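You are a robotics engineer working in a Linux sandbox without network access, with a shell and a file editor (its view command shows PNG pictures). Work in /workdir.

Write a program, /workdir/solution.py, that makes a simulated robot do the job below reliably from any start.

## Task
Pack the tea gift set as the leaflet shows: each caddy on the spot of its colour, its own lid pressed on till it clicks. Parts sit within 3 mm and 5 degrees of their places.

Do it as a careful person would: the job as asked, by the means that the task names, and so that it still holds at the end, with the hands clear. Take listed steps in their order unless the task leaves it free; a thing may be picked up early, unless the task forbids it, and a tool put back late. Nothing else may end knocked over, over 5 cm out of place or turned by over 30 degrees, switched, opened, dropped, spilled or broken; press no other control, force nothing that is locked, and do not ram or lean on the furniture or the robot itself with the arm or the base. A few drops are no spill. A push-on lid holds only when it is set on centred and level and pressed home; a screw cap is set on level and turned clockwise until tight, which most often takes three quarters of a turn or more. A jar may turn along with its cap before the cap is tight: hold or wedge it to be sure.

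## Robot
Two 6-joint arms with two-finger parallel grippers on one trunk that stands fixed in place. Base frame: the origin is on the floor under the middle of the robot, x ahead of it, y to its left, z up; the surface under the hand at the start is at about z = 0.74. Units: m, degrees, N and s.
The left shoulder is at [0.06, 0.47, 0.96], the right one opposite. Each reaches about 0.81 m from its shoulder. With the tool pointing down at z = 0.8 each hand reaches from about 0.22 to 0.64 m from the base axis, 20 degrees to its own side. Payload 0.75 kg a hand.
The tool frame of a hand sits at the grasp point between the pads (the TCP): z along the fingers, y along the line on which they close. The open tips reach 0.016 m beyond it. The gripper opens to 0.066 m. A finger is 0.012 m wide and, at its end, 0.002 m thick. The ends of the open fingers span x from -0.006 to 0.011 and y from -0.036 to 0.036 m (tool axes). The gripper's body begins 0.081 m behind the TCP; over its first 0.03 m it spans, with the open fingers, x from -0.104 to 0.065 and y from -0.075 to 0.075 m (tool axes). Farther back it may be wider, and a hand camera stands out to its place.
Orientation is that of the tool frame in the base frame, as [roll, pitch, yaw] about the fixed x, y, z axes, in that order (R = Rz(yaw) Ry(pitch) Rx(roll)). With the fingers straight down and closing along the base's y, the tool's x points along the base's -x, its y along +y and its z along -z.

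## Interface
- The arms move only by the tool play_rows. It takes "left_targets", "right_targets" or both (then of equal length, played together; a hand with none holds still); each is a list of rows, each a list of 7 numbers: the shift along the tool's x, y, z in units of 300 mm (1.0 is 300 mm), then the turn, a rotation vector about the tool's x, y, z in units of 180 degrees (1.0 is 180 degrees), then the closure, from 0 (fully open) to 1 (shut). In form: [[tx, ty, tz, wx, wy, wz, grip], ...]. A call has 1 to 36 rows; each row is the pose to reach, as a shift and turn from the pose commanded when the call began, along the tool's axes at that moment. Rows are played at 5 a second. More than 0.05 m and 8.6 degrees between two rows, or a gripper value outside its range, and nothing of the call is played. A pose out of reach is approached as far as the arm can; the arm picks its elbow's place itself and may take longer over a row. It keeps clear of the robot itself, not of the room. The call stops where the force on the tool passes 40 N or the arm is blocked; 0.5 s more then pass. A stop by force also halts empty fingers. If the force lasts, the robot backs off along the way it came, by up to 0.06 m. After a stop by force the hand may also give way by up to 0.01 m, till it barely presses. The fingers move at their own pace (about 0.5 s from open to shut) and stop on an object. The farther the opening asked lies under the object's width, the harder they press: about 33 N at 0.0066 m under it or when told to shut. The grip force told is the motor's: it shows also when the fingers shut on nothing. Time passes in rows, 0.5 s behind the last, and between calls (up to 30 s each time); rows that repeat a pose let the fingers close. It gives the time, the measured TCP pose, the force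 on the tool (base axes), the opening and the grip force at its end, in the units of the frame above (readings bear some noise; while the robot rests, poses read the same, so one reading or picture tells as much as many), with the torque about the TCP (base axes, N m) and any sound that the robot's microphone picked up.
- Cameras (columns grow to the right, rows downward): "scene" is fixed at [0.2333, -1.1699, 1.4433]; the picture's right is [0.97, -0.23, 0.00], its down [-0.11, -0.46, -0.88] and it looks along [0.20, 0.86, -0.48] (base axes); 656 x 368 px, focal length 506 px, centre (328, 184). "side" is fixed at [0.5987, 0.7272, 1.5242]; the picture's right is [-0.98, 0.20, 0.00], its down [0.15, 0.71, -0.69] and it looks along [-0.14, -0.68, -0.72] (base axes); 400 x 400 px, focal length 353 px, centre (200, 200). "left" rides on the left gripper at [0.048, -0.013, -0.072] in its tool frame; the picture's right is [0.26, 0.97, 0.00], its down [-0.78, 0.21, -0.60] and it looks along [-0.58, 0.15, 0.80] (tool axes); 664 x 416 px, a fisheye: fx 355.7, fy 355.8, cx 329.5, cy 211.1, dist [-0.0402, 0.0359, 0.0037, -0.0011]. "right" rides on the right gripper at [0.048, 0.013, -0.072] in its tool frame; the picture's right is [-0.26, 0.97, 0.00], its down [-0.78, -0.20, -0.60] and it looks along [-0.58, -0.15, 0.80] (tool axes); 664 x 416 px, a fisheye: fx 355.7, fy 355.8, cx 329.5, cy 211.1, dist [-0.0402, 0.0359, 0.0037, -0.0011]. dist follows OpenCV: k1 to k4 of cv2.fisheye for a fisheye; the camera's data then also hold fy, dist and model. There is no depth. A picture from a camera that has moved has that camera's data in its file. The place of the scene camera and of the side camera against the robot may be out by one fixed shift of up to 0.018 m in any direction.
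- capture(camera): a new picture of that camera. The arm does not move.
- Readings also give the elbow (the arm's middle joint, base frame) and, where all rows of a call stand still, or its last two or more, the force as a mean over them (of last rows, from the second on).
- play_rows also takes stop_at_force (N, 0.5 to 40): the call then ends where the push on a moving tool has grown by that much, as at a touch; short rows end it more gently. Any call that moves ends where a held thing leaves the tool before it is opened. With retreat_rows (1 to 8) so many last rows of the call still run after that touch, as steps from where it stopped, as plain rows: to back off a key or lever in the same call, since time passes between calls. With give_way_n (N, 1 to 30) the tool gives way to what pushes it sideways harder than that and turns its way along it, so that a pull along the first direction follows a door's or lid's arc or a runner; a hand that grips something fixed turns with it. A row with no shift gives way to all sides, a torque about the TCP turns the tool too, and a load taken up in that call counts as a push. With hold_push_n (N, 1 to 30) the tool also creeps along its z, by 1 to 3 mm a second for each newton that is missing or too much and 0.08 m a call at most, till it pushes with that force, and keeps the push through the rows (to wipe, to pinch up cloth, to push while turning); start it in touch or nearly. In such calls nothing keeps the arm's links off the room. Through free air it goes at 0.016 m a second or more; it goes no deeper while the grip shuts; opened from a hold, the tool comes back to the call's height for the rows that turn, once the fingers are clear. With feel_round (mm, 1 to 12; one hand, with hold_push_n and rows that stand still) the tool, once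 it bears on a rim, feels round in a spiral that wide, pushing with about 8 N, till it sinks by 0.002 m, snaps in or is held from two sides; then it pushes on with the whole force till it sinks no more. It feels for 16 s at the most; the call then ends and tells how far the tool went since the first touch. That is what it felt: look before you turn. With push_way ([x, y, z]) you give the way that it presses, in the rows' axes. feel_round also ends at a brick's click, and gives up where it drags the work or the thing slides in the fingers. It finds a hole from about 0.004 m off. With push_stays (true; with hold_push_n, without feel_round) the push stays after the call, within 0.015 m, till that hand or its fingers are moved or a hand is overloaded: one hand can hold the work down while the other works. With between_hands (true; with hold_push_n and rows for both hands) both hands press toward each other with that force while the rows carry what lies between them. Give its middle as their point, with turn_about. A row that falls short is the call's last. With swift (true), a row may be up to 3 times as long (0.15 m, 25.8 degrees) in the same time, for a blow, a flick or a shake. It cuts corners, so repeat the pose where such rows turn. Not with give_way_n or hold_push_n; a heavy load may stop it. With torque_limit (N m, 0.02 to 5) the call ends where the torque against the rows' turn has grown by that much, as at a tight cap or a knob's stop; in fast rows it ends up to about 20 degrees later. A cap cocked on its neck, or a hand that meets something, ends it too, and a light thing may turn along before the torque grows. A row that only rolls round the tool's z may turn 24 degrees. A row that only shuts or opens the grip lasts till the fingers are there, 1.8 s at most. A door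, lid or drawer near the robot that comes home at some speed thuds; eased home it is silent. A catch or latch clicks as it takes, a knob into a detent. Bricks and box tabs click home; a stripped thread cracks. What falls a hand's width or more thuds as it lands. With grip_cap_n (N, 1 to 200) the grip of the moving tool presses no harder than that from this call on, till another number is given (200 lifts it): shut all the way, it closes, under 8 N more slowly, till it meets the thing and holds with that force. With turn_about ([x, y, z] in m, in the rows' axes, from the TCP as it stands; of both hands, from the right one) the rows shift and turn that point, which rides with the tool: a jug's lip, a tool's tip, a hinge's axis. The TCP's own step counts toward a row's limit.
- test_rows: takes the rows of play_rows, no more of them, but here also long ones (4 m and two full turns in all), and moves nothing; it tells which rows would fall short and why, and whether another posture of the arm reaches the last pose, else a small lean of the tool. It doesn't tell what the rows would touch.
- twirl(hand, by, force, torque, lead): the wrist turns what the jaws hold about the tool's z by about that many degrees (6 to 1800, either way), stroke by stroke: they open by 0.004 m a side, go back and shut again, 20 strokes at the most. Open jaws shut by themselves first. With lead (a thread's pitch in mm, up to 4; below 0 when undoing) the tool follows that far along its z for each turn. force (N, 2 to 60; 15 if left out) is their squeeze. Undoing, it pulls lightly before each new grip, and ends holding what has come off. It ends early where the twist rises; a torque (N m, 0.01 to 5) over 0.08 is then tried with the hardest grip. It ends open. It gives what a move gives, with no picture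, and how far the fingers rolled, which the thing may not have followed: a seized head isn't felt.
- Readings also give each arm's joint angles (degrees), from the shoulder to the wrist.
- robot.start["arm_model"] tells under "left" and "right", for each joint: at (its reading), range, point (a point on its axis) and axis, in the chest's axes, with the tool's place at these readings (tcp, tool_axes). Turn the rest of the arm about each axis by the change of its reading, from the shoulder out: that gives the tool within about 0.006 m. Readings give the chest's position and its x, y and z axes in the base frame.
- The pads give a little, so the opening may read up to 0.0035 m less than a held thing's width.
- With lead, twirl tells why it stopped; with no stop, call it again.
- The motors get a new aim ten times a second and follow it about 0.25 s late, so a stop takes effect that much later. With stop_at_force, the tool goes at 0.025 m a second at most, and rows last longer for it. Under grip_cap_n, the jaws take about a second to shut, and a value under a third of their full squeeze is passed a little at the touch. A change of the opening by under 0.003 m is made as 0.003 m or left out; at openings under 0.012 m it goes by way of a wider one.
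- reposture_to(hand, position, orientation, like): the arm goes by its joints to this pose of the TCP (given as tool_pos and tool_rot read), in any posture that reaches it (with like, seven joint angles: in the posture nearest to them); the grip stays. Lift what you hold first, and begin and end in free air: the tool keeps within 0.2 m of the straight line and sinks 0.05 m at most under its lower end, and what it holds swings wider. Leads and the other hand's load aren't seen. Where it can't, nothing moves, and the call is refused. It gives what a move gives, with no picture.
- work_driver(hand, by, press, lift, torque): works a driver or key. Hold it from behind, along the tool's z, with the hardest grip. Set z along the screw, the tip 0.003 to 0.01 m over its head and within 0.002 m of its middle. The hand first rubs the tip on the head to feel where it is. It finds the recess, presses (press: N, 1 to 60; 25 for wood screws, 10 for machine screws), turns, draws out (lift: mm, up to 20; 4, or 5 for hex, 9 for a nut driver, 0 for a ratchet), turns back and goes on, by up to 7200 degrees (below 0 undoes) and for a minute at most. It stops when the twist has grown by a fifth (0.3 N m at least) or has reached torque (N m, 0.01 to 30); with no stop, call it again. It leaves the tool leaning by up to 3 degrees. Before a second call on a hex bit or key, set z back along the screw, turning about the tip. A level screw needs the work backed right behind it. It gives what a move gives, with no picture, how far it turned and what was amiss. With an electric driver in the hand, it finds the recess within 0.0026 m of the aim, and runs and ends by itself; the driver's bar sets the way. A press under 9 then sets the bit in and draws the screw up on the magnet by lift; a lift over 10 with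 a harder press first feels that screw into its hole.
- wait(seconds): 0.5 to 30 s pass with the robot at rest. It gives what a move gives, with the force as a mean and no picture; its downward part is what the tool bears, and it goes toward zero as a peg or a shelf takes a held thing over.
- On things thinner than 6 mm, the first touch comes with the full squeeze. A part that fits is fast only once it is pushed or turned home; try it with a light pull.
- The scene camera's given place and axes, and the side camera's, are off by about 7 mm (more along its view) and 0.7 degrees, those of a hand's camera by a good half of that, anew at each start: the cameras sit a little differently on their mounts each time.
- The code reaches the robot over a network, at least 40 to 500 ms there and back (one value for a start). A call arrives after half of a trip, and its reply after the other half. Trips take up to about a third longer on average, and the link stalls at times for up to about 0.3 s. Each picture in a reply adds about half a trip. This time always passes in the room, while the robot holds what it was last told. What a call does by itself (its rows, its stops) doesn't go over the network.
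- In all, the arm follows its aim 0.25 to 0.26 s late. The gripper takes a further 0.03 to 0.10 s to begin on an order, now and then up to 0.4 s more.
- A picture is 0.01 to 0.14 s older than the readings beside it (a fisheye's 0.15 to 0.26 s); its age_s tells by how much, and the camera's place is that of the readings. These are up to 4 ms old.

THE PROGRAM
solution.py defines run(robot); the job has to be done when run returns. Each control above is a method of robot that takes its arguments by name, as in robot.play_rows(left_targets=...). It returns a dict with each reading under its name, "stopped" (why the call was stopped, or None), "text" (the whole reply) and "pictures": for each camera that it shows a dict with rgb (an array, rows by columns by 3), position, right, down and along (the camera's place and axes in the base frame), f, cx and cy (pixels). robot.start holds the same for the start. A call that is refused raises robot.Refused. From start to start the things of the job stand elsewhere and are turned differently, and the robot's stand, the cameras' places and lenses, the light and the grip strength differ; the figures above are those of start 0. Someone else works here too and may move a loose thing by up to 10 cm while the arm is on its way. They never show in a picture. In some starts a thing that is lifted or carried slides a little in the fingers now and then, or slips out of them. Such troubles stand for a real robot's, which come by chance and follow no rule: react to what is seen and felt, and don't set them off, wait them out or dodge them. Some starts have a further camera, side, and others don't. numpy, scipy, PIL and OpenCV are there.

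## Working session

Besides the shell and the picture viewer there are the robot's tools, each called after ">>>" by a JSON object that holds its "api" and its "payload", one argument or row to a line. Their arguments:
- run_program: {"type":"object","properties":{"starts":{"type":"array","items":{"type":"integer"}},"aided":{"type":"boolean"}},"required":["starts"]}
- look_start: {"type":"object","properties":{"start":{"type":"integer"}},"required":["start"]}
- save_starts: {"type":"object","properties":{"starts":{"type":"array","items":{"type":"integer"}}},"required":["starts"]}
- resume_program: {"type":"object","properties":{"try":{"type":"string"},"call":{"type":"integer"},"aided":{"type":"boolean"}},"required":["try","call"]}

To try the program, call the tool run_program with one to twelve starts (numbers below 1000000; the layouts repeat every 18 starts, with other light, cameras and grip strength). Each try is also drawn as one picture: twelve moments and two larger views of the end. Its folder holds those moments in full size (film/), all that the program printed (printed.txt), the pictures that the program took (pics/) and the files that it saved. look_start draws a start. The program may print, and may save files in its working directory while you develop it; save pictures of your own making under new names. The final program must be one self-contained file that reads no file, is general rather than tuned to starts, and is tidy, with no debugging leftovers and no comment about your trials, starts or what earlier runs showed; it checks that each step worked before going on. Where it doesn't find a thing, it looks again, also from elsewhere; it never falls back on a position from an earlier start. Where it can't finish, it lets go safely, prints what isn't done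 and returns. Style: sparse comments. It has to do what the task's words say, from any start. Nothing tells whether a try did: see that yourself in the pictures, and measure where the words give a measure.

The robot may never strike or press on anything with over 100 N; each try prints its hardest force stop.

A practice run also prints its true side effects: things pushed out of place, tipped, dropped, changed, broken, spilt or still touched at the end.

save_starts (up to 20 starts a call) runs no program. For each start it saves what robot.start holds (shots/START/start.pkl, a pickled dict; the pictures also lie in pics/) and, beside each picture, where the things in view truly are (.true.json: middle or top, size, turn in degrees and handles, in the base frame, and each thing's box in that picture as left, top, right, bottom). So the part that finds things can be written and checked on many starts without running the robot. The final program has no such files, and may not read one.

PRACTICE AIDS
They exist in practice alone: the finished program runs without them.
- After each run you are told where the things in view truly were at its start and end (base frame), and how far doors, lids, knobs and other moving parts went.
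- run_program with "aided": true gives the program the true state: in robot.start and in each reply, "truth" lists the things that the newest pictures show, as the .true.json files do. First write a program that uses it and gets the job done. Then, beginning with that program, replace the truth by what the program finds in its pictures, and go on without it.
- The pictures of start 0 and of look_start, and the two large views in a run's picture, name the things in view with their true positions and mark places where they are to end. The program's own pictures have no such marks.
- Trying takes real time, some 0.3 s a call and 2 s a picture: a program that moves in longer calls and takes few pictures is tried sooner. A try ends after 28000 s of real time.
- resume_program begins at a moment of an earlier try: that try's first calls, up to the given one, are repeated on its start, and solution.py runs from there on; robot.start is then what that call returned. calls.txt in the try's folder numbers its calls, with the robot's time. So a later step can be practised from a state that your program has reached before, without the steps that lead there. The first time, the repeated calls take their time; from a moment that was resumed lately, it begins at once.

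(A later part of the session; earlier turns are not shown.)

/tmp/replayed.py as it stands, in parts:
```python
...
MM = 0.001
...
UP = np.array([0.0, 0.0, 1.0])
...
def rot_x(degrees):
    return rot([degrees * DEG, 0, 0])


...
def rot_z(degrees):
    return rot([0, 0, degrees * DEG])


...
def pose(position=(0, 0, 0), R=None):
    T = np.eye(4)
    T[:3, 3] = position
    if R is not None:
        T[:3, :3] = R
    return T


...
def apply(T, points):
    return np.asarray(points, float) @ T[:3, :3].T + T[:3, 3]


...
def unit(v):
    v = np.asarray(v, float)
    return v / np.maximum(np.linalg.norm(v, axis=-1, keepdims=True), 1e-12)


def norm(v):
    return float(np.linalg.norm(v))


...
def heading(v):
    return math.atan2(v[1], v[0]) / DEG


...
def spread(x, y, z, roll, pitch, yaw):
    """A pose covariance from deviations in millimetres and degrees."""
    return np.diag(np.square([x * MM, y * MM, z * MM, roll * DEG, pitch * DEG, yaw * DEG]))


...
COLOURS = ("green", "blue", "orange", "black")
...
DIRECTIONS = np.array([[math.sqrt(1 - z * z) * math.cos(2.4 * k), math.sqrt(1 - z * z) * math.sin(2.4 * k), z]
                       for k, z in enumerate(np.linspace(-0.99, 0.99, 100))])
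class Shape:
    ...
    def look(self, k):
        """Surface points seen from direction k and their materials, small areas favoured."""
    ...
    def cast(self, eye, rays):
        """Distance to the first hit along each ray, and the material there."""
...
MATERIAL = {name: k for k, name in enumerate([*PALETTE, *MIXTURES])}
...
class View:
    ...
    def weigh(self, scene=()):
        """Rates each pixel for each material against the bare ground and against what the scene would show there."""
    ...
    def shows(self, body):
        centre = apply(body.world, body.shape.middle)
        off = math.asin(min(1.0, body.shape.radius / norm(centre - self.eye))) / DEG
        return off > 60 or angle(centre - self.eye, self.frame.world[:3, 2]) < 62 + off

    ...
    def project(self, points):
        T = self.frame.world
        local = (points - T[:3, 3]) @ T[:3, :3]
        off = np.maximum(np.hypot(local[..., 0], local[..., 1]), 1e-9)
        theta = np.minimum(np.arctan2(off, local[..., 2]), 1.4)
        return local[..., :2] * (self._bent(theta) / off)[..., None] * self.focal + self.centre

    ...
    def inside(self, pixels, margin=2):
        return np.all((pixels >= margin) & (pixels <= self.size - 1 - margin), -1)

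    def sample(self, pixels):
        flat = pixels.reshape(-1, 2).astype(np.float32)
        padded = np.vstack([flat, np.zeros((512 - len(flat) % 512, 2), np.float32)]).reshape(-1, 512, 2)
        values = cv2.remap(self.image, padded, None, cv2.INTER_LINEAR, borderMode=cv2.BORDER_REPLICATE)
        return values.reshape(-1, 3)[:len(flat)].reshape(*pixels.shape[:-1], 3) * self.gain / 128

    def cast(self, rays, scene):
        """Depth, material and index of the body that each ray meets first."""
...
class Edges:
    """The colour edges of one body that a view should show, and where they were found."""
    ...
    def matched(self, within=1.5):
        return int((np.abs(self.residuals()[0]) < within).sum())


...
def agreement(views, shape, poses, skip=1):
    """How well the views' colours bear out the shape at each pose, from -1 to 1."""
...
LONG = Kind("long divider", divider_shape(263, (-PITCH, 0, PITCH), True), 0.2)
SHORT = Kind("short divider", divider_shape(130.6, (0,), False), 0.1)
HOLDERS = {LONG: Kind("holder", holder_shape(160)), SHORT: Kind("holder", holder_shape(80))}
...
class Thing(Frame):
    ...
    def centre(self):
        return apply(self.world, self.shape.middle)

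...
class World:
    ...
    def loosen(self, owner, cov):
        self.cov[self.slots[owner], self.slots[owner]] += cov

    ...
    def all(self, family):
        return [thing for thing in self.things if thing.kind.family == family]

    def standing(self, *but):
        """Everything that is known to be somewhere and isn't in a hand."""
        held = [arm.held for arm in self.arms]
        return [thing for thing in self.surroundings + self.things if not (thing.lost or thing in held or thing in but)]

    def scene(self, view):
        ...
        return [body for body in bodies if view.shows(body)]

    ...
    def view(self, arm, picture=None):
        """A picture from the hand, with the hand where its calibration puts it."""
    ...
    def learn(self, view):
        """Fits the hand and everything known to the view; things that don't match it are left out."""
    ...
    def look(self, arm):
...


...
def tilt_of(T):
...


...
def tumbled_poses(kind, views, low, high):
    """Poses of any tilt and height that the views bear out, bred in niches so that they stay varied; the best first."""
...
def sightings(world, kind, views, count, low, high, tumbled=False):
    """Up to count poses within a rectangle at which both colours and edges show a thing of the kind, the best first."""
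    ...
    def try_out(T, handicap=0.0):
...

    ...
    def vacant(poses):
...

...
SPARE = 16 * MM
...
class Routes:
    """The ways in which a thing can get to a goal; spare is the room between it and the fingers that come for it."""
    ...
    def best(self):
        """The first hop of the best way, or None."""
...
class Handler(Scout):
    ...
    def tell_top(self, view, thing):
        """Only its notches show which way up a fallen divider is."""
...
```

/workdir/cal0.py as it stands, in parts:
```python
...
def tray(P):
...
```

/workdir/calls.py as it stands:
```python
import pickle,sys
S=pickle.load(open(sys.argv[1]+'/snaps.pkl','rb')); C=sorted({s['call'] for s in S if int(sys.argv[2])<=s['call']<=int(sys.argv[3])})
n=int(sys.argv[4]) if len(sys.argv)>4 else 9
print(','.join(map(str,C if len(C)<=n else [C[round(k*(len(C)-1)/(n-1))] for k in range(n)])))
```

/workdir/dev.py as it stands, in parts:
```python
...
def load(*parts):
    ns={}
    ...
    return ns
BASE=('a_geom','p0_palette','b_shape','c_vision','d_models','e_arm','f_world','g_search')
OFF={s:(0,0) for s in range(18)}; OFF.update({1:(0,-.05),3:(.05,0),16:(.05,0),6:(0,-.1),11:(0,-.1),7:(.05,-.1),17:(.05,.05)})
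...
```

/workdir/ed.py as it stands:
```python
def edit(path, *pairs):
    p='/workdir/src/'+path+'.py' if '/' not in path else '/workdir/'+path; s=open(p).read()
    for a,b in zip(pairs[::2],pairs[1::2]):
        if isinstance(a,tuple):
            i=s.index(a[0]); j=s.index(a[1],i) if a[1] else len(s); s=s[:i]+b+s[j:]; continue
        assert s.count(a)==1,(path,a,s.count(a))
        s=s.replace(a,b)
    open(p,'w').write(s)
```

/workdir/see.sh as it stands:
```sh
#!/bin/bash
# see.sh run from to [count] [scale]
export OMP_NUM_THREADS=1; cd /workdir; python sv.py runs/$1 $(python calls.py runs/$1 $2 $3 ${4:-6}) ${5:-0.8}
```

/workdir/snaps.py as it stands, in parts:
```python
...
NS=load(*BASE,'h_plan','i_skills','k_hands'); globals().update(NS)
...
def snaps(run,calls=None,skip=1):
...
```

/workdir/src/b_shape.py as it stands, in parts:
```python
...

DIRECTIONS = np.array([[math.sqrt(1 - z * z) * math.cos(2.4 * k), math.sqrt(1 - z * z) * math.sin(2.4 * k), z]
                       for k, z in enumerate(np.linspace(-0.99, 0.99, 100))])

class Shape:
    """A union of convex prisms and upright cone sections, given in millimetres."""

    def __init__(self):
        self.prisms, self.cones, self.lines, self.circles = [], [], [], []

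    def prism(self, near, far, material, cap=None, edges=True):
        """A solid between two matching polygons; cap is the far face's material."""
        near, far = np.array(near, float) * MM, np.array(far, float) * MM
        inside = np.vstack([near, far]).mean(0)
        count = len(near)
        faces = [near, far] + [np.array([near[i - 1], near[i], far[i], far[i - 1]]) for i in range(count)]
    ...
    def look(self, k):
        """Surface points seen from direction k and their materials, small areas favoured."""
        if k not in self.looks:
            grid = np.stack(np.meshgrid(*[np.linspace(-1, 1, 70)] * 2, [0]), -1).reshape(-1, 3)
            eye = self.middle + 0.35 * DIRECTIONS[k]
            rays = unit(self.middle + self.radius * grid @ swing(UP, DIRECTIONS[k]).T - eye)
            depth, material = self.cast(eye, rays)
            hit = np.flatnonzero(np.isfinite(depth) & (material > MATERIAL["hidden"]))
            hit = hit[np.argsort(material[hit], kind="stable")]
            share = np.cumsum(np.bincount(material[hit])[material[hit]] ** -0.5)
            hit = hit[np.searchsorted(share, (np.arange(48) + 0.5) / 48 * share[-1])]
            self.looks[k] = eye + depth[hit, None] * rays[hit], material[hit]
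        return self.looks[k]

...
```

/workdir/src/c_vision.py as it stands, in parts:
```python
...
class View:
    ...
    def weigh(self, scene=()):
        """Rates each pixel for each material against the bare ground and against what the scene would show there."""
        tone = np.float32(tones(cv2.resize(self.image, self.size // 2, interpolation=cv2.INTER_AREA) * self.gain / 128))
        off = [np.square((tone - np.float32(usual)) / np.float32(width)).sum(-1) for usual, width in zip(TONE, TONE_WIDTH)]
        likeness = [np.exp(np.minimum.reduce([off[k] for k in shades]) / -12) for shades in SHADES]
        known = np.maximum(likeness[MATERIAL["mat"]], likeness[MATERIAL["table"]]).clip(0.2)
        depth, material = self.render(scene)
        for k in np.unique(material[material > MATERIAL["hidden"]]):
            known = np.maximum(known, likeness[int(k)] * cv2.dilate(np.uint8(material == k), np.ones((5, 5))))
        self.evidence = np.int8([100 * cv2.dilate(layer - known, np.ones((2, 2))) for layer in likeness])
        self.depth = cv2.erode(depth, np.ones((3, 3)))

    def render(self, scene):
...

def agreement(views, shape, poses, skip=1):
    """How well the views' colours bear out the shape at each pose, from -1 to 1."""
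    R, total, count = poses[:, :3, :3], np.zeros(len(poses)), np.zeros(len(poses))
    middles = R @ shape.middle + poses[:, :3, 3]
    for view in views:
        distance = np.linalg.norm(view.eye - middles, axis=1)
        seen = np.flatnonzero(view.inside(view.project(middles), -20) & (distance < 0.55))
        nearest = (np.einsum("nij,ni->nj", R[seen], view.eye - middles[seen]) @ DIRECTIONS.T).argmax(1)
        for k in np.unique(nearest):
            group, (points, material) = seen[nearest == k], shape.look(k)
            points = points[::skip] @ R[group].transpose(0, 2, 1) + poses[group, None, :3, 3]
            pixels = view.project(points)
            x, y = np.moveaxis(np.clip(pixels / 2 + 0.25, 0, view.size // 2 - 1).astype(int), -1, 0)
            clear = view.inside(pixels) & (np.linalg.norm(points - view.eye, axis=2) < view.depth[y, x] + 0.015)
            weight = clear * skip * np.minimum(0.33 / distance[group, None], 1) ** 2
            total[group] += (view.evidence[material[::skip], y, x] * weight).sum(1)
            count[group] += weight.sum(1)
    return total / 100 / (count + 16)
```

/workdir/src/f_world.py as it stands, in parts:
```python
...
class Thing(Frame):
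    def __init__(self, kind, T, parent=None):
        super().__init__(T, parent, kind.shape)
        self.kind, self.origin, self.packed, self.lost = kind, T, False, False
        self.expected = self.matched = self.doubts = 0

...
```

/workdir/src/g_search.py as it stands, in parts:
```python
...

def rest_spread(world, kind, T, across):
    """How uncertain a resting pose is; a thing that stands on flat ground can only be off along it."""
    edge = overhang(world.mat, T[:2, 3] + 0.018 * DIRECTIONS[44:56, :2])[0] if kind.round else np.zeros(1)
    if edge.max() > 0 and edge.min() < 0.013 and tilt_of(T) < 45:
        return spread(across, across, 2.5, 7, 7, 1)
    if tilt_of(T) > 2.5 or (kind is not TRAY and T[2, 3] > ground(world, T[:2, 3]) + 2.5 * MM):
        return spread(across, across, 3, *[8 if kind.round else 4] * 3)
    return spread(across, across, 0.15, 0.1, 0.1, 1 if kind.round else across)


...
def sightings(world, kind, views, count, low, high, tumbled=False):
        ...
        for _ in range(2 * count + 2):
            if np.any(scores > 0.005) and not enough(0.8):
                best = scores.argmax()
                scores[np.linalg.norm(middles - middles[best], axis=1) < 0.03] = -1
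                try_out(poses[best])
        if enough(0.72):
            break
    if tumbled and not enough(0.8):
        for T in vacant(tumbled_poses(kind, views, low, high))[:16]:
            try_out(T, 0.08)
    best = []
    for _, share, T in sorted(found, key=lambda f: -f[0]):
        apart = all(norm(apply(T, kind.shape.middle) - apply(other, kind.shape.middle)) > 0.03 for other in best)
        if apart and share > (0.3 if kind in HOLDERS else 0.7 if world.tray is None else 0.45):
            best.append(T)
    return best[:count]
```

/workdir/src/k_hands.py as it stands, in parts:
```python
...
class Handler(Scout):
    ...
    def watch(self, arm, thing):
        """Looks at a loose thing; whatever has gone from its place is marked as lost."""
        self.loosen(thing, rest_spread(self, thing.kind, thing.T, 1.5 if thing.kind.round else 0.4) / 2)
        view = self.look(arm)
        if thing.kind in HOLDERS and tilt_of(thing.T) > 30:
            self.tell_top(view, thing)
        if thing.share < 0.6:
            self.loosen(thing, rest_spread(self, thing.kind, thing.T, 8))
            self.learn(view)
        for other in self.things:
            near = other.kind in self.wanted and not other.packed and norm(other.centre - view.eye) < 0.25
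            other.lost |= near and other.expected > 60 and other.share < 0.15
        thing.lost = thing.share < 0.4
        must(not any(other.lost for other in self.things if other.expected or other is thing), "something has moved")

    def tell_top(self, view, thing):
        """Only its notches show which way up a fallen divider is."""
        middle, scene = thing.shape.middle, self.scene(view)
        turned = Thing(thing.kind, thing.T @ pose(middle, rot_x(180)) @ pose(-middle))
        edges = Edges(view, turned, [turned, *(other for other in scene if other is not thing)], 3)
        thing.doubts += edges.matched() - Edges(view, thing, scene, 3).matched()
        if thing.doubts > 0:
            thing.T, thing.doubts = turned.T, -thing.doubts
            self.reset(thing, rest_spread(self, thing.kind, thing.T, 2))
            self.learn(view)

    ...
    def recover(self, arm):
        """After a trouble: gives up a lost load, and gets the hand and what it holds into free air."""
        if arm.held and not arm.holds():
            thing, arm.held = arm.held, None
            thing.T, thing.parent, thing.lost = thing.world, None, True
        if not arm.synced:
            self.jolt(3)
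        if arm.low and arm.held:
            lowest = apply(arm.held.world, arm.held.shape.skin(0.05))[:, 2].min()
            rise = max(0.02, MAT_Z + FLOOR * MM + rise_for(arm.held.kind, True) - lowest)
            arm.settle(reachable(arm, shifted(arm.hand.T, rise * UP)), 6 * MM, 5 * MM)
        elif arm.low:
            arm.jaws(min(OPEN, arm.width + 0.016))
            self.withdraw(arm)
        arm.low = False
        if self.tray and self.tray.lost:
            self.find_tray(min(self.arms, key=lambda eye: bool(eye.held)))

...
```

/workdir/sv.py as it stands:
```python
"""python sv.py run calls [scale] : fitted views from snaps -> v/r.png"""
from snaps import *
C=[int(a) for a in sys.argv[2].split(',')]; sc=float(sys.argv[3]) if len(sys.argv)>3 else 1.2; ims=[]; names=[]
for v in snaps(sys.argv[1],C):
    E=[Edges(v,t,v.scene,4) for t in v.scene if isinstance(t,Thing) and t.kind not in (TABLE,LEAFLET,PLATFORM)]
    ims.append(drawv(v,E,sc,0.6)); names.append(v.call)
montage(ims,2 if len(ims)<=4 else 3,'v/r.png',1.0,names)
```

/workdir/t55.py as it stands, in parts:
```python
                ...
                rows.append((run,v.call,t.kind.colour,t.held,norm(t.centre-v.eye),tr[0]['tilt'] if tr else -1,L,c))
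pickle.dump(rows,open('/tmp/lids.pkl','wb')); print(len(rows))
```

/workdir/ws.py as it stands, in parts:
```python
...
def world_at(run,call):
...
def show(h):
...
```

View /workdir/v/r.png

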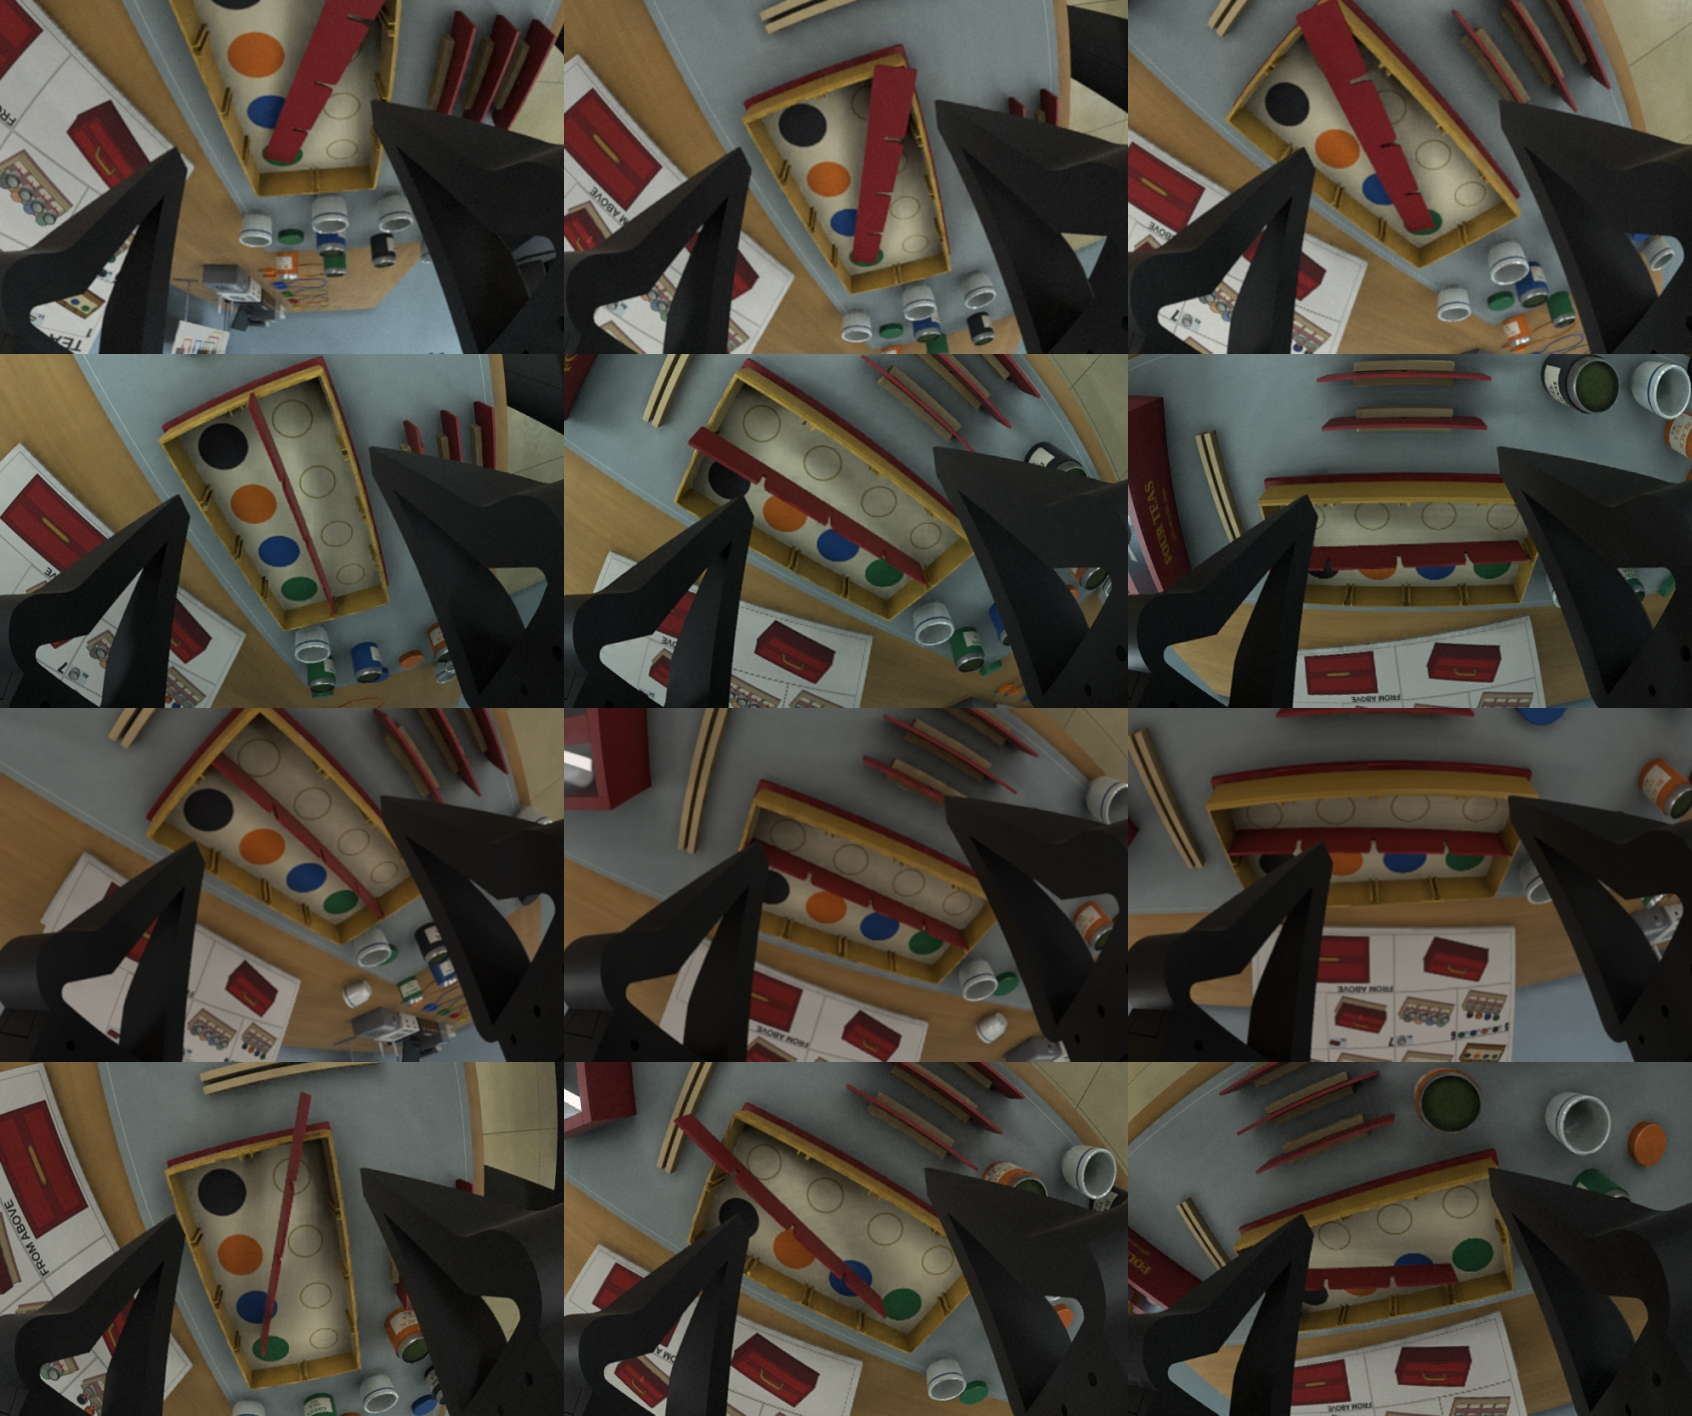

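```bash
cd /workdir && export OMP_NUM_THREADS=1; python - <<'EOF'
from ed import edit
edit('b_shape', ("DIRECTIONS = np.array", "\n\n\nclass Shape"), '''DIRECTIONS = np.array([rot_z(137.5 * k) @ [math.sqrt(1 - z * z), 0, z]
                       for k, z in enumerate(np.linspace(-0.99, 0.99, 100), 1)])''')
from dev import *
globals().update(load(*BASE))
for kind in (LONG,SHORT):
    print(min(len(np.unique(kind.shape.look(k)[0],axis=0)) for k in range(100)))
import pickle
R=pickle.load(open('/tmp/lids.pkl','rb'))
np.set_printoptions(precision=2,suppress=True,linewidth=200)
for col in COLOURS:
  for up in (True,False):
    for held in (False,True):
        F=[]
        for run,call,c,h,d,tilt,L,clear in R:
            if c==col and h==held and (tilt<90)==up and clear[:8].mean()>.6:
                inner=L[:7][clear[:7]]; rim=L[7:8][clear[7:8]]
                F.append([np.percentile(inner,90)-np.percentile(inner,10),np.median(rim)-np.median(L[4:6][clear[4:6]]),np.median(np.abs(L[7]-L[5])[clear[7]&clear[5]]),np.median((L[8]-L[5])[clear[8]&clear[5]])])
        if F: F=np.array(F); print(col,'up' if up else 'DOWN','held' if held else 'loose',len(F),*[np.percentile(F[:,k],[0,10,50,90,100]) for k in range(4)])
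EOF
```

```text
42
48
green up loose 57 [0.03 0.05 0.07 0.14 0.23] [-0.01  0.02  0.05  0.1   0.19] [0.02 0.03 0.06 0.09 0.2 ] [-0.02  0.11  0.21  0.3   0.66]
green up held 28 [0.11 0.14 0.2  0.29 0.36] [-0.15 -0.1   0.    0.1   0.12] [0.03 0.05 0.07 0.11 0.2 ] [-0.24 -0.21  0.24  0.32  0.49]
blue up loose 41 [0.02 0.04 0.08 0.23 0.3 ] [-0.07 -0.01  0.02  0.06  0.14] [0.01 0.02 0.04 0.07 0.1 ] [-0.11 -0.02  0.12  0.22  0.27]
blue up held 31 [0.12 0.16 0.23 0.32 0.9 ] [-0.16 -0.14 -0.05  0.01  0.02] [0.04 0.05 0.07 0.13 0.21] [-0.73 -0.41 -0.02  0.24  0.44]
orange up loose 49 [0.02 0.03 0.09 0.21 0.51] [-0.22 -0.03  0.01  0.04  0.07] [0.01 0.02 0.03 0.05 0.07] [-0.42 -0.08  0.01  0.07  0.14]
orange up held 29 [0.09 0.14 0.2  0.5  0.93] [-0.31 -0.14 -0.06  0.02  0.04] [0.03 0.03 0.09 0.13 0.16] [-0.67 -0.58 -0.27  0.05  0.24]
orange DOWN loose 13 [0.45 0.48 0.75 0.97 1.08] [0.09 0.13 0.3  0.58 0.75] [0.25 0.25 0.36 0.62 0.65] [0.39 0.41 0.64 0.72 0.95]
orange DOWN held 29 [0.45 0.47 0.55 1.22 1.32] [-0.34  0.03  0.34  0.53  0.74] [0.14 0.22 0.35 0.47 0.52] [-0.26  0.16  0.53  0.63  0.83]
black up loose 77 [0.03 0.05 0.13 0.27 0.51] [-0.22 -0.02  0.03  0.15  0.21] [0.02 0.03 0.06 0.17 0.22] [-0.75 -0.06  0.27  0.59  0.77]
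black up held 55 [0.16 0.18 0.32 0.49 0.75] [-0.2  -0.03  0.03  0.11  0.21] [0.04 0.05 0.09 0.17 0.22] [-0.19  0.02  0.38  0.73  0.97]
```

```bash
cd /workdir && export OMP_NUM_THREADS=1; cat > t56.py <<'EOF'
"""python t56.py run from to kind : search the views of a stretch of calls for a kind"""
from ws import *
run,a,b=sys.argv[1],int(sys.argv[2]),int(sys.argv[3]); kind=eval(sys.argv[4])
w=world_at(run,b); views=list(snaps(run,set(range(a,b+1))))
th=[t for t in w.things if t.kind is kind and t.lost][0]; last=th.centre[:2]
t0=time.time()
for v in views: v.weigh([t for t in w.standing() if v.shows(t)])
_s=settle_in
def logged(world,kind,views,T):
    share,T2=_s(world,kind,views,T)
    if '-v' in sys.argv: print('   try',(apply(T,kind.shape.middle)*1e3).round(),round(tilt_of(T)),round(heading(T[:,0])),f'{agreement(views,kind.shape,T[None])[0]:.2f} ->',(apply(T2,kind.shape.middle)*1e3).round(),round(tilt_of(T2)),round(heading(T2[:,0])),f'share {share:.2f} agr {agreement(views,kind.shape,T2[None])[0]:.2f}')
    return share,T2
NS['settle_in']=logged
F=sightings(w,kind,views,1,last-.17,last+.17,True)
tr=[t for v in views for t in v.truth or [] if all(x in t['name'] for x in kind.name.split()) and ('lid' in t['name'])==(kind.family=='lid')]
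print(run,len(views),f'{time.time()-t0:.0f}s',[((apply(T,kind.shape.middle)*1e3).round(),round(tilt_of(T)),round(heading(T[:,0]))) for T in F],'truth',{(tuple(t['centre']),t['tilt'],t['yaw']) for t in tr if norm(t['centre'][:2]-last)<.2})
if F:
    th.T=F[0]; th.lost=False
    goal={LONG:w.tray.T@pose([0,0,.008],rot_z(90)),SHORT:w.tray.T@pose([0,-.066,.008])}.get(kind,w.tray.T@pose([.033,.033,.0555]))
    for spare in (SPARE,6*MM):
        t0=time.time(); r=Routes(w,th,goal,0,spare); h=r.best(); print('  ',len(r.here),len(r.there),show(h),f'{time.time()-t0:.0f}s')
        if h: break
EOF
python t56.py runs/024_start900 57 63 LONG -v;  python t56.py runs/024_start902 57 63 LONG;  python t56.py runs/024_start903 61 67 LONG;  python t56.py runs/024_start906 59 65 LONG
```

```text
   try [533. -30. 765.] 0 70 0.58 -> [533. -31. 765.] 0 74 share 0.09 agr 0.57
   try [548.  25. 765.] 0 70 0.54 -> [544.  25. 765.] 0 65 share 0.37 agr 0.41
   try [518. -60. 765.] 0 70 0.52 -> [519. -36. 765.] 0 68 share 0.18 agr 0.54
   try [ 508. -100.  765.] 0 70 0.50 -> [510. -96. 765.] 0 77 share 0.06 agr 0.42
   try [535. -24. 769.] 118 -112 0.63 -> [532. -31. 776.] 97 -112 share 0.79 agr 0.62
   try [535. -25. 766.] 127 -113 0.63 -> [532. -31. 776.] 97 -112 share 0.79 agr 0.61
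   try [539. -17. 779.] 104 67 0.63 -> [540. -12. 774.] 95 68 share 0.71 agr 0.59
   try [539. -24. 763.] 137 -111 0.63 -> [536. -28. 768.] 124 -112 share 0.61 agr 0.62
   try [541. -22. 780.] 146 -111 0.63 -> [538. -27. 785.] 132 -112 share 0.48 agr 0.60
   try [540. -21. 779.] 148 -111 0.63 -> [542. -19. 785.] 138 -112 share 0.47 agr 0.58
   try [539. -19. 779.] 131 -111 0.63 -> [542.  -8. 773.] 99 -112 share 0.71 agr 0.59
   try [541. -18. 780.] 148 -112 0.62 -> [543. -18. 785.] 139 -112 share 0.49 agr 0.56
   try [540. -18. 764.] 138 -111 0.62 -> [536. -28. 768.] 125 -112 share 0.61 agr 0.61
   try [533. -26. 780.] 153 -111 0.62 -> [533. -31. 774.] 123 -114 share 0.40 agr 0.59
   try [530. -26. 764.] 49 -111 0.62 -> [531. -31. 772.] 66 -112 share 0.65 agr 0.62
   try [540. -18. 764.] 136 -111 0.62 -> [536. -28. 768.] 124 -112 share 0.61 agr 0.62
   try [538. -18. 780.] 143 -110 0.62 -> [540. -13. 775.] 102 -112 share 0.69 agr 0.59
   try [540. -17. 778.] 105 67 0.62 -> [541. -12. 774.] 95 68 share 0.71 agr 0.58
   try [539. -21. 780.] 133 -112 0.62 -> [535. -25. 776.] 99 -112 share 0.72 agr 0.62
   try [538. -21. 780.] 146 -112 0.62 -> [543. -16. 783.] 133 -112 share 0.49 agr 0.56
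runs/024_start900 3 14s [(array([532., -31., 776.]), 97, -112)] truth {((0.529, -0.035, 0.776), 86, 67.0)}
   2 81 right lean 90 cost 0.4 open 48 final True onward 34 target [543. -16. 757.] tilt 0 5s
runs/024_start902 3 9s [(array([ 690., -132.,  832.]), 107, 152)] truth {((0.532, -0.026, 0.789), 7, 87.0)}
   0 83 None 0s
   0 83 None 0s
runs/024_start903 3 11s [(array([584., -23., 773.]), 180, 86)] truth {((0.581, -0.02, 0.773), 0, 86.0)}
   0 27 None 0s
   0 27 None 0s
runs/024_start906 3 8s [(array([ 680., -116.,  830.]), 108, 45)] truth {((0.532, -0.166, 0.792), 9, 70.0)}
   0 88 None 0s
   0 88 None 0s
```

```bash
cd /workdir && export OMP_NUM_THREADS=1; python - <<'EOF'
from ed import edit
edit('b_shape', '"""Surface points seen from direction k and their materials, small areas favoured."""',
 '"""Surface points seen from direction k, small areas favoured; their materials; how much of the solid shows."""',
 '''            hit = hit[np.argsort(material[hit], kind="stable")]
''', '''            hit = hit[np.argsort(material[hit], kind="stable")]
            area = len(hit) / len(grid) * (2 * self.radius) ** 2 / np.sort(self.high - self.low)[1:].prod()
''', "rays[hit], material[hit]\n", "rays[hit], material[hit], area\n")
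edit('c_vision', "group, (points, material) = seen", "group, (points, material, area) = seen",
 "total[group] += (view.evidence", "total[group] += area * (view.evidence",
 "        self.depth = cv2.erode(depth, np.ones((3, 3)))\n",
 '''        self.depth = cv2.erode(depth, np.ones((3, 3))) * ((material != MATERIAL["any"]) | (depth > 1))\n''')
edit('g_search', '''        for T in vacant(tumbled_poses(kind, views, low, high))[:16]:
            try_out(T, 0.08)
''', '''        for T in vacant(tumbled_poses(kind, views, low, high))[:12]:
            try_out(T, 0.08)
    if tumbled and found and kind in HOLDERS:
        for _, _, T in sorted(found, key=lambda f: -f[0])[:2]:
            try_out(upturned(kind, T), 0.08)
''', '''def rest_spread(''', '''def upturned(kind, T):
    return T @ pose(kind.shape.middle, rot_x(180)) @ pose(-kind.shape.middle)


def rest_spread(''')
edit('k_hands', '''        middle, scene = thing.shape.middle, self.scene(view)
        turned = Thing(thing.kind, thing.T @ pose(middle, rot_x(180)) @ pose(-middle))
''', '''        scene, turned = self.scene(view), Thing(thing.kind, upturned(thing.kind, thing.T))
''')
EOF
python t56.py runs/024_start900 57 63 LONG -v;  python t56.py runs/024_start902 57 63 LONG -v;  python t56.py runs/024_start903 61 67 LONG;  python t56.py runs/024_start906 59 65 LONG
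```

```text
   try [548.  -0. 765.] 0 60 0.19 -> [560.   5. 765.] 0 65 share 0.11 agr 0.11
   try [ 508. -105.  765.] 0 70 0.19 -> [522. -99. 765.] 0 70 share 0.19 agr 0.10
   try [548.  30. 765.] 0 70 0.18 -> [542.  16. 765.] 0 71 share 0.11 agr 0.13
   try [533. -30. 765.] 0 70 0.17 -> [550. -22. 765.] 0 70 share 0.29 agr 0.14
   try [535. -21. 758.] 88 -114 0.52 -> [532. -31. 776.] 92 -112 share 0.80 agr 0.50
   try [530. -36. 761.] 76 -114 0.52 -> [532. -32. 776.] 91 -112 share 0.78 agr 0.50
   try [536. -18. 761.] 83 -115 0.52 -> [532. -31. 776.] 92 -112 share 0.79 agr 0.50
   try [537. -17. 757.] 82 -113 0.52 -> [532. -31. 776.] 92 -112 share 0.79 agr 0.50
   try [537. -21. 760.] 86 -113 0.52 -> [532. -31. 776.] 92 -112 share 0.81 agr 0.50
   try [537. -18. 757.] 82 -114 0.51 -> [532. -31. 776.] 92 -112 share 0.80 agr 0.50
   try [537. -19. 762.] 91 68 0.50 -> [532. -31. 776.] 87 68 share 0.85 agr 0.53
   try [535. -20. 764.] 87 69 0.50 -> [532. -31. 776.] 86 68 share 0.87 agr 0.49
   try [535. -22. 763.] 90 67 0.50 -> [532. -31. 776.] 86 68 share 0.85 agr 0.53
   try [540. -11. 753.] 84 -113 0.49 -> [532. -31. 776.] 92 -112 share 0.80 agr 0.50
   try [541.  -8. 771.] 110 -115 0.49 -> [536. -24. 775.] 96 -112 share 0.72 agr 0.52
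   try [537. -19. 764.] 86 66 0.49 -> [532. -31. 776.] 86 68 share 0.87 agr 0.49
   try [532. -31. 776.] 94 68 0.47 -> [536. -22. 775.] 93 68 share 0.70 agr 0.47
   try [532. -31. 776.] 93 68 0.47 -> [536. -23. 775.] 93 68 share 0.71 agr 0.47
runs/024_start900 3 14s [(array([532., -31., 776.]), 86, 68)] truth {((0.529, -0.035, 0.776), 86, 67.0)}
   6 81 right lean 90 cost 0.0 open 48 final True onward 34 target [543. -16. 757.] tilt 0 4s
   try [551. -26. 765.] 0 90 0.18 -> [548. -23. 765.] 0 91 share 0.36 agr 0.18
   try [551.   9. 765.] 0 90 0.15 -> [547.  -8. 765.] 0 90 share 0.27 agr 0.17
   try [551. -56. 765.] 0 90 0.15 -> [548. -49. 765.] 0 91 share 0.29 agr 0.17
   try [546.  69. 765.] 0 90 0.14 -> [546.  67. 765.] 0 91 share 0.27 agr 0.15
   try [539. -39. 779.] 171 89 0.29 -> [532. -37. 791.] 173 87 share 0.81 agr 0.23
   try [540. -39. 778.] 169 89 0.28 -> [533. -36. 790.] 173 87 share 0.81 agr 0.23
   try [535. -41. 785.] 4 -89 0.27 -> [532. -43. 791.] 7 -93 share 0.79 agr 0.18
   try [544. -16. 771.] 163 -95 0.26 -> [534. -18. 788.] 173 -93 share 0.85 agr 0.26
   try [538. -35. 779.] 167 89 0.26 -> [533. -25. 789.] 173 87 share 0.87 agr 0.26
   try [534. -70. 788.] 2 -91 0.26 -> [531. -66. 794.] 7 -93 share 0.73 agr 0.16
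   try [538.  33. 783.] 11 85 0.26 -> [536.  31. 782.] 7 87 share 0.77 agr 0.24
   try [540. -45. 781.] 169 90 0.26 -> [533. -36. 790.] 173 87 share 0.81 agr 0.23
   try [538. -45. 783.] 167 88 0.26 -> [533. -32. 790.] 173 87 share 0.84 agr 0.24
   try [543. -16. 776.] 179 -88 0.25 -> [533. -25. 789.] 173 -93 share 0.88 agr 0.25
   try [541. -43. 779.] 3 -87 0.25 -> [532. -43. 791.] 7 -93 share 0.79 agr 0.18
   try [539.  42. 776.] 12 -94 0.25 -> [537.  40. 781.] 7 -93 share 0.83 agr 0.26
   try [533. -25. 789.] 7 87 0.28 -> [534. -15. 788.] 7 87 share 0.86 agr 0.28
   try [533. -25. 789.] 7 -93 0.27 -> [533. -25. 789.] 7 -93 share 0.95 agr 0.27
runs/024_start902 3 12s [(array([533., -25., 789.]), 7, -93)] truth {((0.532, -0.026, 0.789), 7, 87.0)}
   88 83 right lean 28 cost 0.8 open 19 final True onward 0 target [542. -19. 757.] tilt 0 0s
runs/024_start903 3 10s [(array([584., -23., 773.]), 0, -94)] truth {((0.581, -0.02, 0.773), 0, 86.0)}
   35 27 right lean 28 cost 1.8 open 19 final True onward 0 target [593. -22. 757.] tilt 0 0s
runs/024_start906 3 12s [(array([ 535., -164.,  792.]), 9, 70)] truth {((0.532, -0.166, 0.792), 9, 70.0)}
   98 88 right lean 0 cost 0.4 open 19 final True onward 0 target [ 543. -118.  757.] tilt 0 1s
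```

```bash
cd /workdir && export OMP_NUM_THREADS=1; awk -F'[][ ]' '$2>=204 && $2<=262' runs/024_start922/dev.txt | cut -c1-190 | grep -v -E "settle|jaws"; ./see.sh 024_start922 223 257 6 0.9
```

```text
[204 424s] FOUND [('blue lid', 586, 145, 0)] missing [] 4s
[204 424s]  truth []
[204 424s] MAKE ROOM blue lid
[204 424s] PICK cup left lean 20 x -0 cost 0.2  open 57 tilt 0 final at [628. 199. 773.] q [-26.  54.  55.   0.  49.   5.]
[206 432s]  watch 143/148 moved [-0.1  0.5 -0.  -0.  -0.  -0. ] est-true [-0.1  0.7 -0.4] tilt 0.0/0
[208 434s]  watch 140/151 moved [-0.1  0.2 -0.  -0.  -0.  -0. ] est-true [-0.2  0.8 -0.4] tilt 0.0/0
[212 438s]  hold 120/146 moved [ 0.3  0.1 -0.9 -0.2 -0.   0.1] w 48.6 est-true [-0.1  0.2 -0.3] tilt 0.1/1
[214 442s]  hold 128/146 moved [ 0.  -0.1 -0.1  0.1  0.  -0. ] w 48.6 est-true [0.2 0.9 0.1] tilt 0.0/0
[217 445s]  hold 132/146 moved [ 0.1 -0.  -0.1  0.   0.1 -0. ] w 48.6 est-true [-0.5  0.5 -0.1] tilt 0.2/1
[221 449s]  released 141/147 off [-1.7  0.3 -0.  -0.  -0.  -0. ] est-true [-0.5  0.2 -0.6] tilt 0.0/0
[221 449s] PICK blue lid left lean 28 x -2 cost 0.6  open 64 tilt 0 final at [586. 141. 756.] q [-26.  56.  59. -27.  47.  65.]
[223 454s]  watch 26/56 moved [-1.5  3.4  0.1 -0.  -0.   0. ] est-true [ 0.7 -1.  -3.8] tilt 0.0/10
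[225 457s] TROUBLE something has moved
[228 466s]  vantage left tray True [461.  15. 900.]
[231 479s]  vantage right tray True [476. -51. 911.]
[232 479s] AUDIT [('green c', 0.7, '21/25'), ('blue ca', 0.7, '85/94'), ('orange ', 0.4, '81/87'), ('black c', 0.8, '59/76')]
[239 499s] FOUND [('blue lid', 586, 145, 0)] missing [] 4s
[239 499s]  truth []
[239 499s] PICK blue lid left lean 28 x -2 cost 0.8  open 64 tilt 0 final at [586. 145. 756.] q [-26.  56.  60. -27.  46.  65.]
[241 509s] TROUBLE something has moved
[242 516s]  vantage left tray True [462.  13. 887.]
[245 529s]  vantage right tray True [554. -76. 873.]
[246 529s] AUDIT [('green c', 0.7, '60/62'), ('blue ca', 0.9, '78/80'), ('orange ', 0.4, '78/99'), ('black c', 1.0, '0/0')]
[253 549s] FOUND [('blue lid', 586, 145, 0)] missing [] 3s
[253 549s]  truth []
[253 549s] PICK orange lid left lean 47 x -6 cost 1.7  open 64 tilt 0 final at [325. 251. 756.] q [-14.  31. 128. -70.  49. 153.]
[255 559s]  watch 36/44 moved [-0.  0. -0. -0.  0. -0.] est-true [-0.5  0.3 -0.5] tilt 0.0/0
[257 562s]  watch 33/43 moved [-0.4 -0.4  0.  -0.   0.  -0. ] est-true [-0.9 -0.1 -0.5] tilt 0.0/0
[261 568s]  hold 36/41 moved [-1.1 -0.1 -0.8  0.2 -0.3 -0.2] w 47.1 est-true [-0.5 -0.4 -0.6] tilt 0.2/0
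```

View /workdir/v/r.png

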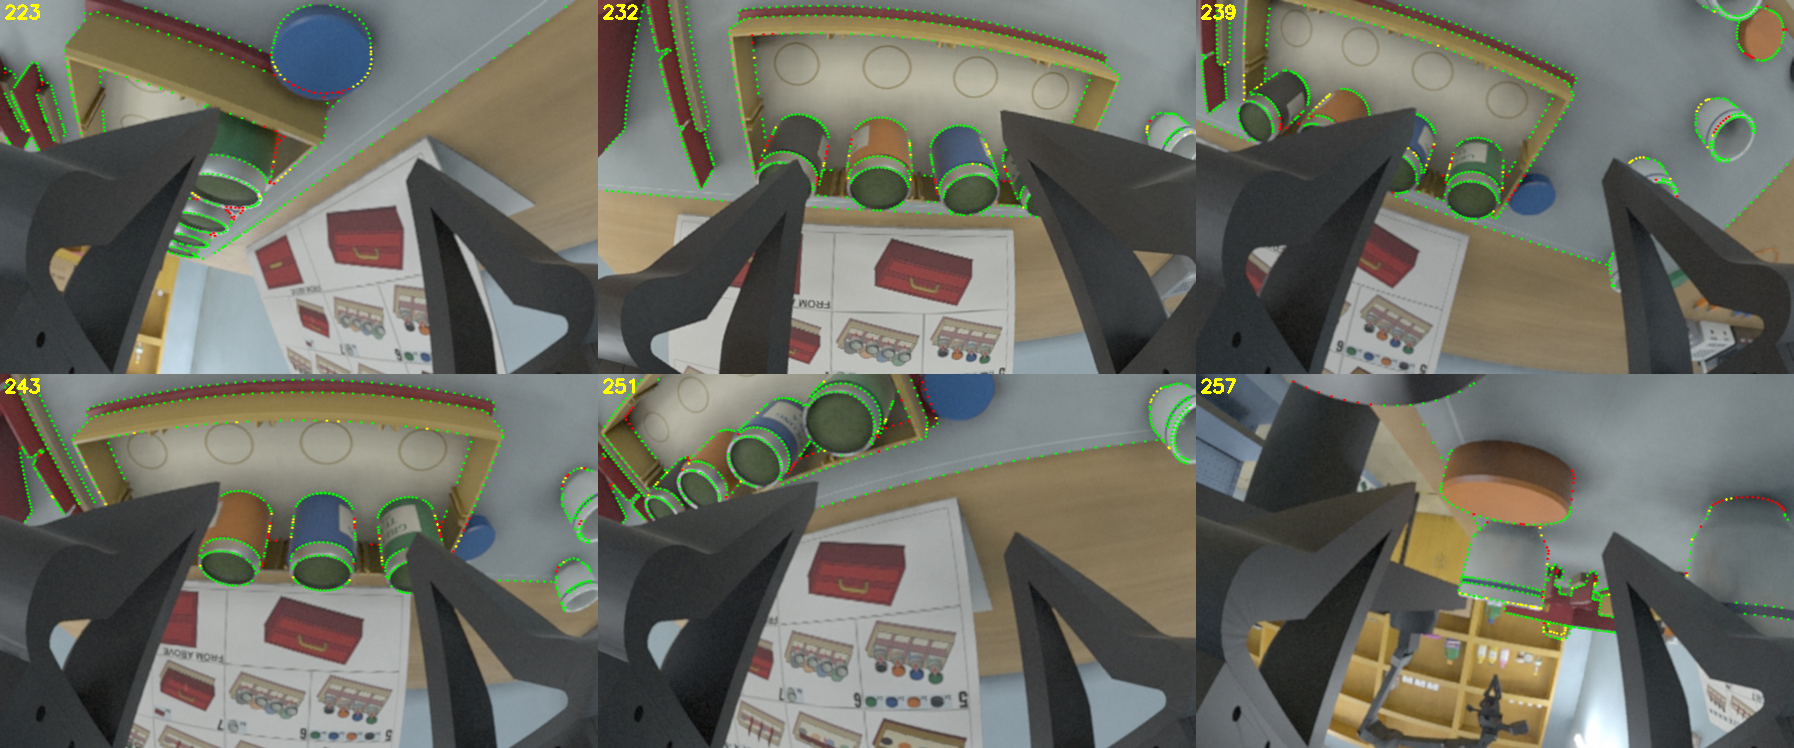

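```bash
cd /workdir && export OMP_NUM_THREADS=1; python - <<'EOF'
from ed import edit
edit('g_search', '''        for _, _, T in sorted(found, key=lambda f: -f[0])[:2]:
            try_out(upturned(kind, T), 0.08)
''', '''        for shift, turned in itertools.product((0, -0.02, 0.02), (True, False)):
            T = max(found, key=lambda f: f[0])[2] @ pose([shift, 0, 0])
            try_out(upturned(kind, T) if turned else T, 0.08)
''')
edit('k_hands', ('''        if thing.kind in HOLDERS and tilt_of(thing.T) > 30:''', '''        for other in self.things:
            near'''), '''        if thing.share < 0.6:
            self.loosen(thing, rest_spread(self, thing.kind, thing.T, 8) + thing.kind.round * spread(0, 0, 3, 7, 7, 0))
            self.learn(view)
        if thing.fallen and thing.share > 0.4 and (thing.kind in HOLDERS or thing.kind.family == "lid"):
            self.tell_top(view, thing)
''', ('''        """Only its notches show''', '''        if thing.doubts > 0:'''), '''        """Only its notches show which way up a fallen divider is, and only the shade in its hollow a lid."""
        scene, turned = self.scene(view), Thing(thing.kind, upturned(thing.kind, thing.T))
        if thing.kind.round:
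            facing = unit(view.eye - thing.centre) @ thing.T[:3, 2]
            disc = DIRECTIONS * [0.02, 0.02, 0] + (facing > 0) * thing.kind.height * UP
            thing.doubts += facing * (shading(view, apply(thing.T, disc), scene) - 0.36)
        else:
            edges = Edges(view, turned, [turned, *(other for other in scene if other is not thing)], 3)
            thing.doubts += edges.matched() - Edges(view, thing, scene, 3).matched()
''', "thing.T, thing.parent, thing.lost = thing.world, None, True", "thing.T, thing.parent, thing.lost, thing.fallen = thing.world, None, True, True")
edit('f_world', "self.kind, self.origin, self.packed, self.lost = kind, T, False, False", "self.kind, self.origin = kind, T\n        self.packed = self.lost = self.fallen = False")
edit('c_vision', '''def agreement(''', '''def shading(view, points, scene):
    """How much the log brightness varies over those of the points that the view shows."""
    pixels, distance = view.project(points), np.linalg.norm(points - view.eye, axis=1)
    clear = view.inside(pixels) & (view.cast(unit(points - view.eye), scene)[0] > distance - 2 * MM)
    return np.ptp(np.percentile(np.log(view.sample(pixels).mean(1) + 3)[clear], (10, 90))) if clear.any() else 0.0


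def agreement(''')
EOF
cat > t55.py <<'EOF'
from snaps import *
rows=[]
for run in sys.argv[1:]:
    S=pickle.load(open(run+'/snaps.pkl','rb'))
    C={s['call'] for s in S if any(k.startswith('LIDS') and e>15 and m>.5*e and norm(T[:3,3]-(s['hand']@s['camera'])[:3,3])<.34 and not h for k,T,e,m,h,p,l in s['things'])}
    for v in snaps(run,C):
        for t in v.things:
            if t.kind.family=='lid' and t.expected>15 and t.matched>.5*t.expected and norm(t.centre-v.eye)<.34 and not t.packed and not t.held:
                tr=[x for x in v.truth or [] if t.kind.colour in x['name'] and 'lid' in x['name']]
                facing=unit(v.eye-t.centre)@t.T[:3,2]
                rows.append((t.kind.colour,tr[0]['tilt']>90 if tr else False,norm(t.centre-v.eye)<.2,facing,shading(v,apply(t.T,DIRECTIONS*[.02,.02,0]+(facing>0)*t.kind.height*UP),v.scene)))
np.set_printoptions(precision=2)
for key in sorted({r[:3] for r in rows}):
    x=[r[4] for r in rows if r[:3]==key]; print(key,len(x),np.percentile(x,[0,10,50,90,100]))
EOF
python t55.py runs/024_start919 runs/024_start922 runs/023_start21[0-5] runs/023_start20*
```

```text
('black', False, False) 54 [0.   0.04 0.09 0.24 0.38]
('black', False, True) 76 [0.04 0.06 0.15 0.33 1.8 ]
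('blue', False, False) 67 [0.   0.03 0.07 0.16 0.25]
('blue', False, True) 37 [0.03 0.05 0.09 0.26 0.42]
('blue', True, False) 11 [0.43 0.48 0.71 0.83 0.84]
('green', False, False) 78 [0.02 0.04 0.06 0.13 0.47]
('green', False, True) 46 [0.03 0.06 0.1  0.17 0.29]
('orange', False, False) 71 [0.02 0.03 0.05 0.09 0.4 ]
('orange', False, True) 49 [0.02 0.04 0.1  0.23 0.64]
('orange', True, False) 6 [1.12 1.15 1.46 1.54 1.57]
('orange', True, True) 13 [0.45 0.5  0.8  1.05 1.21]
```

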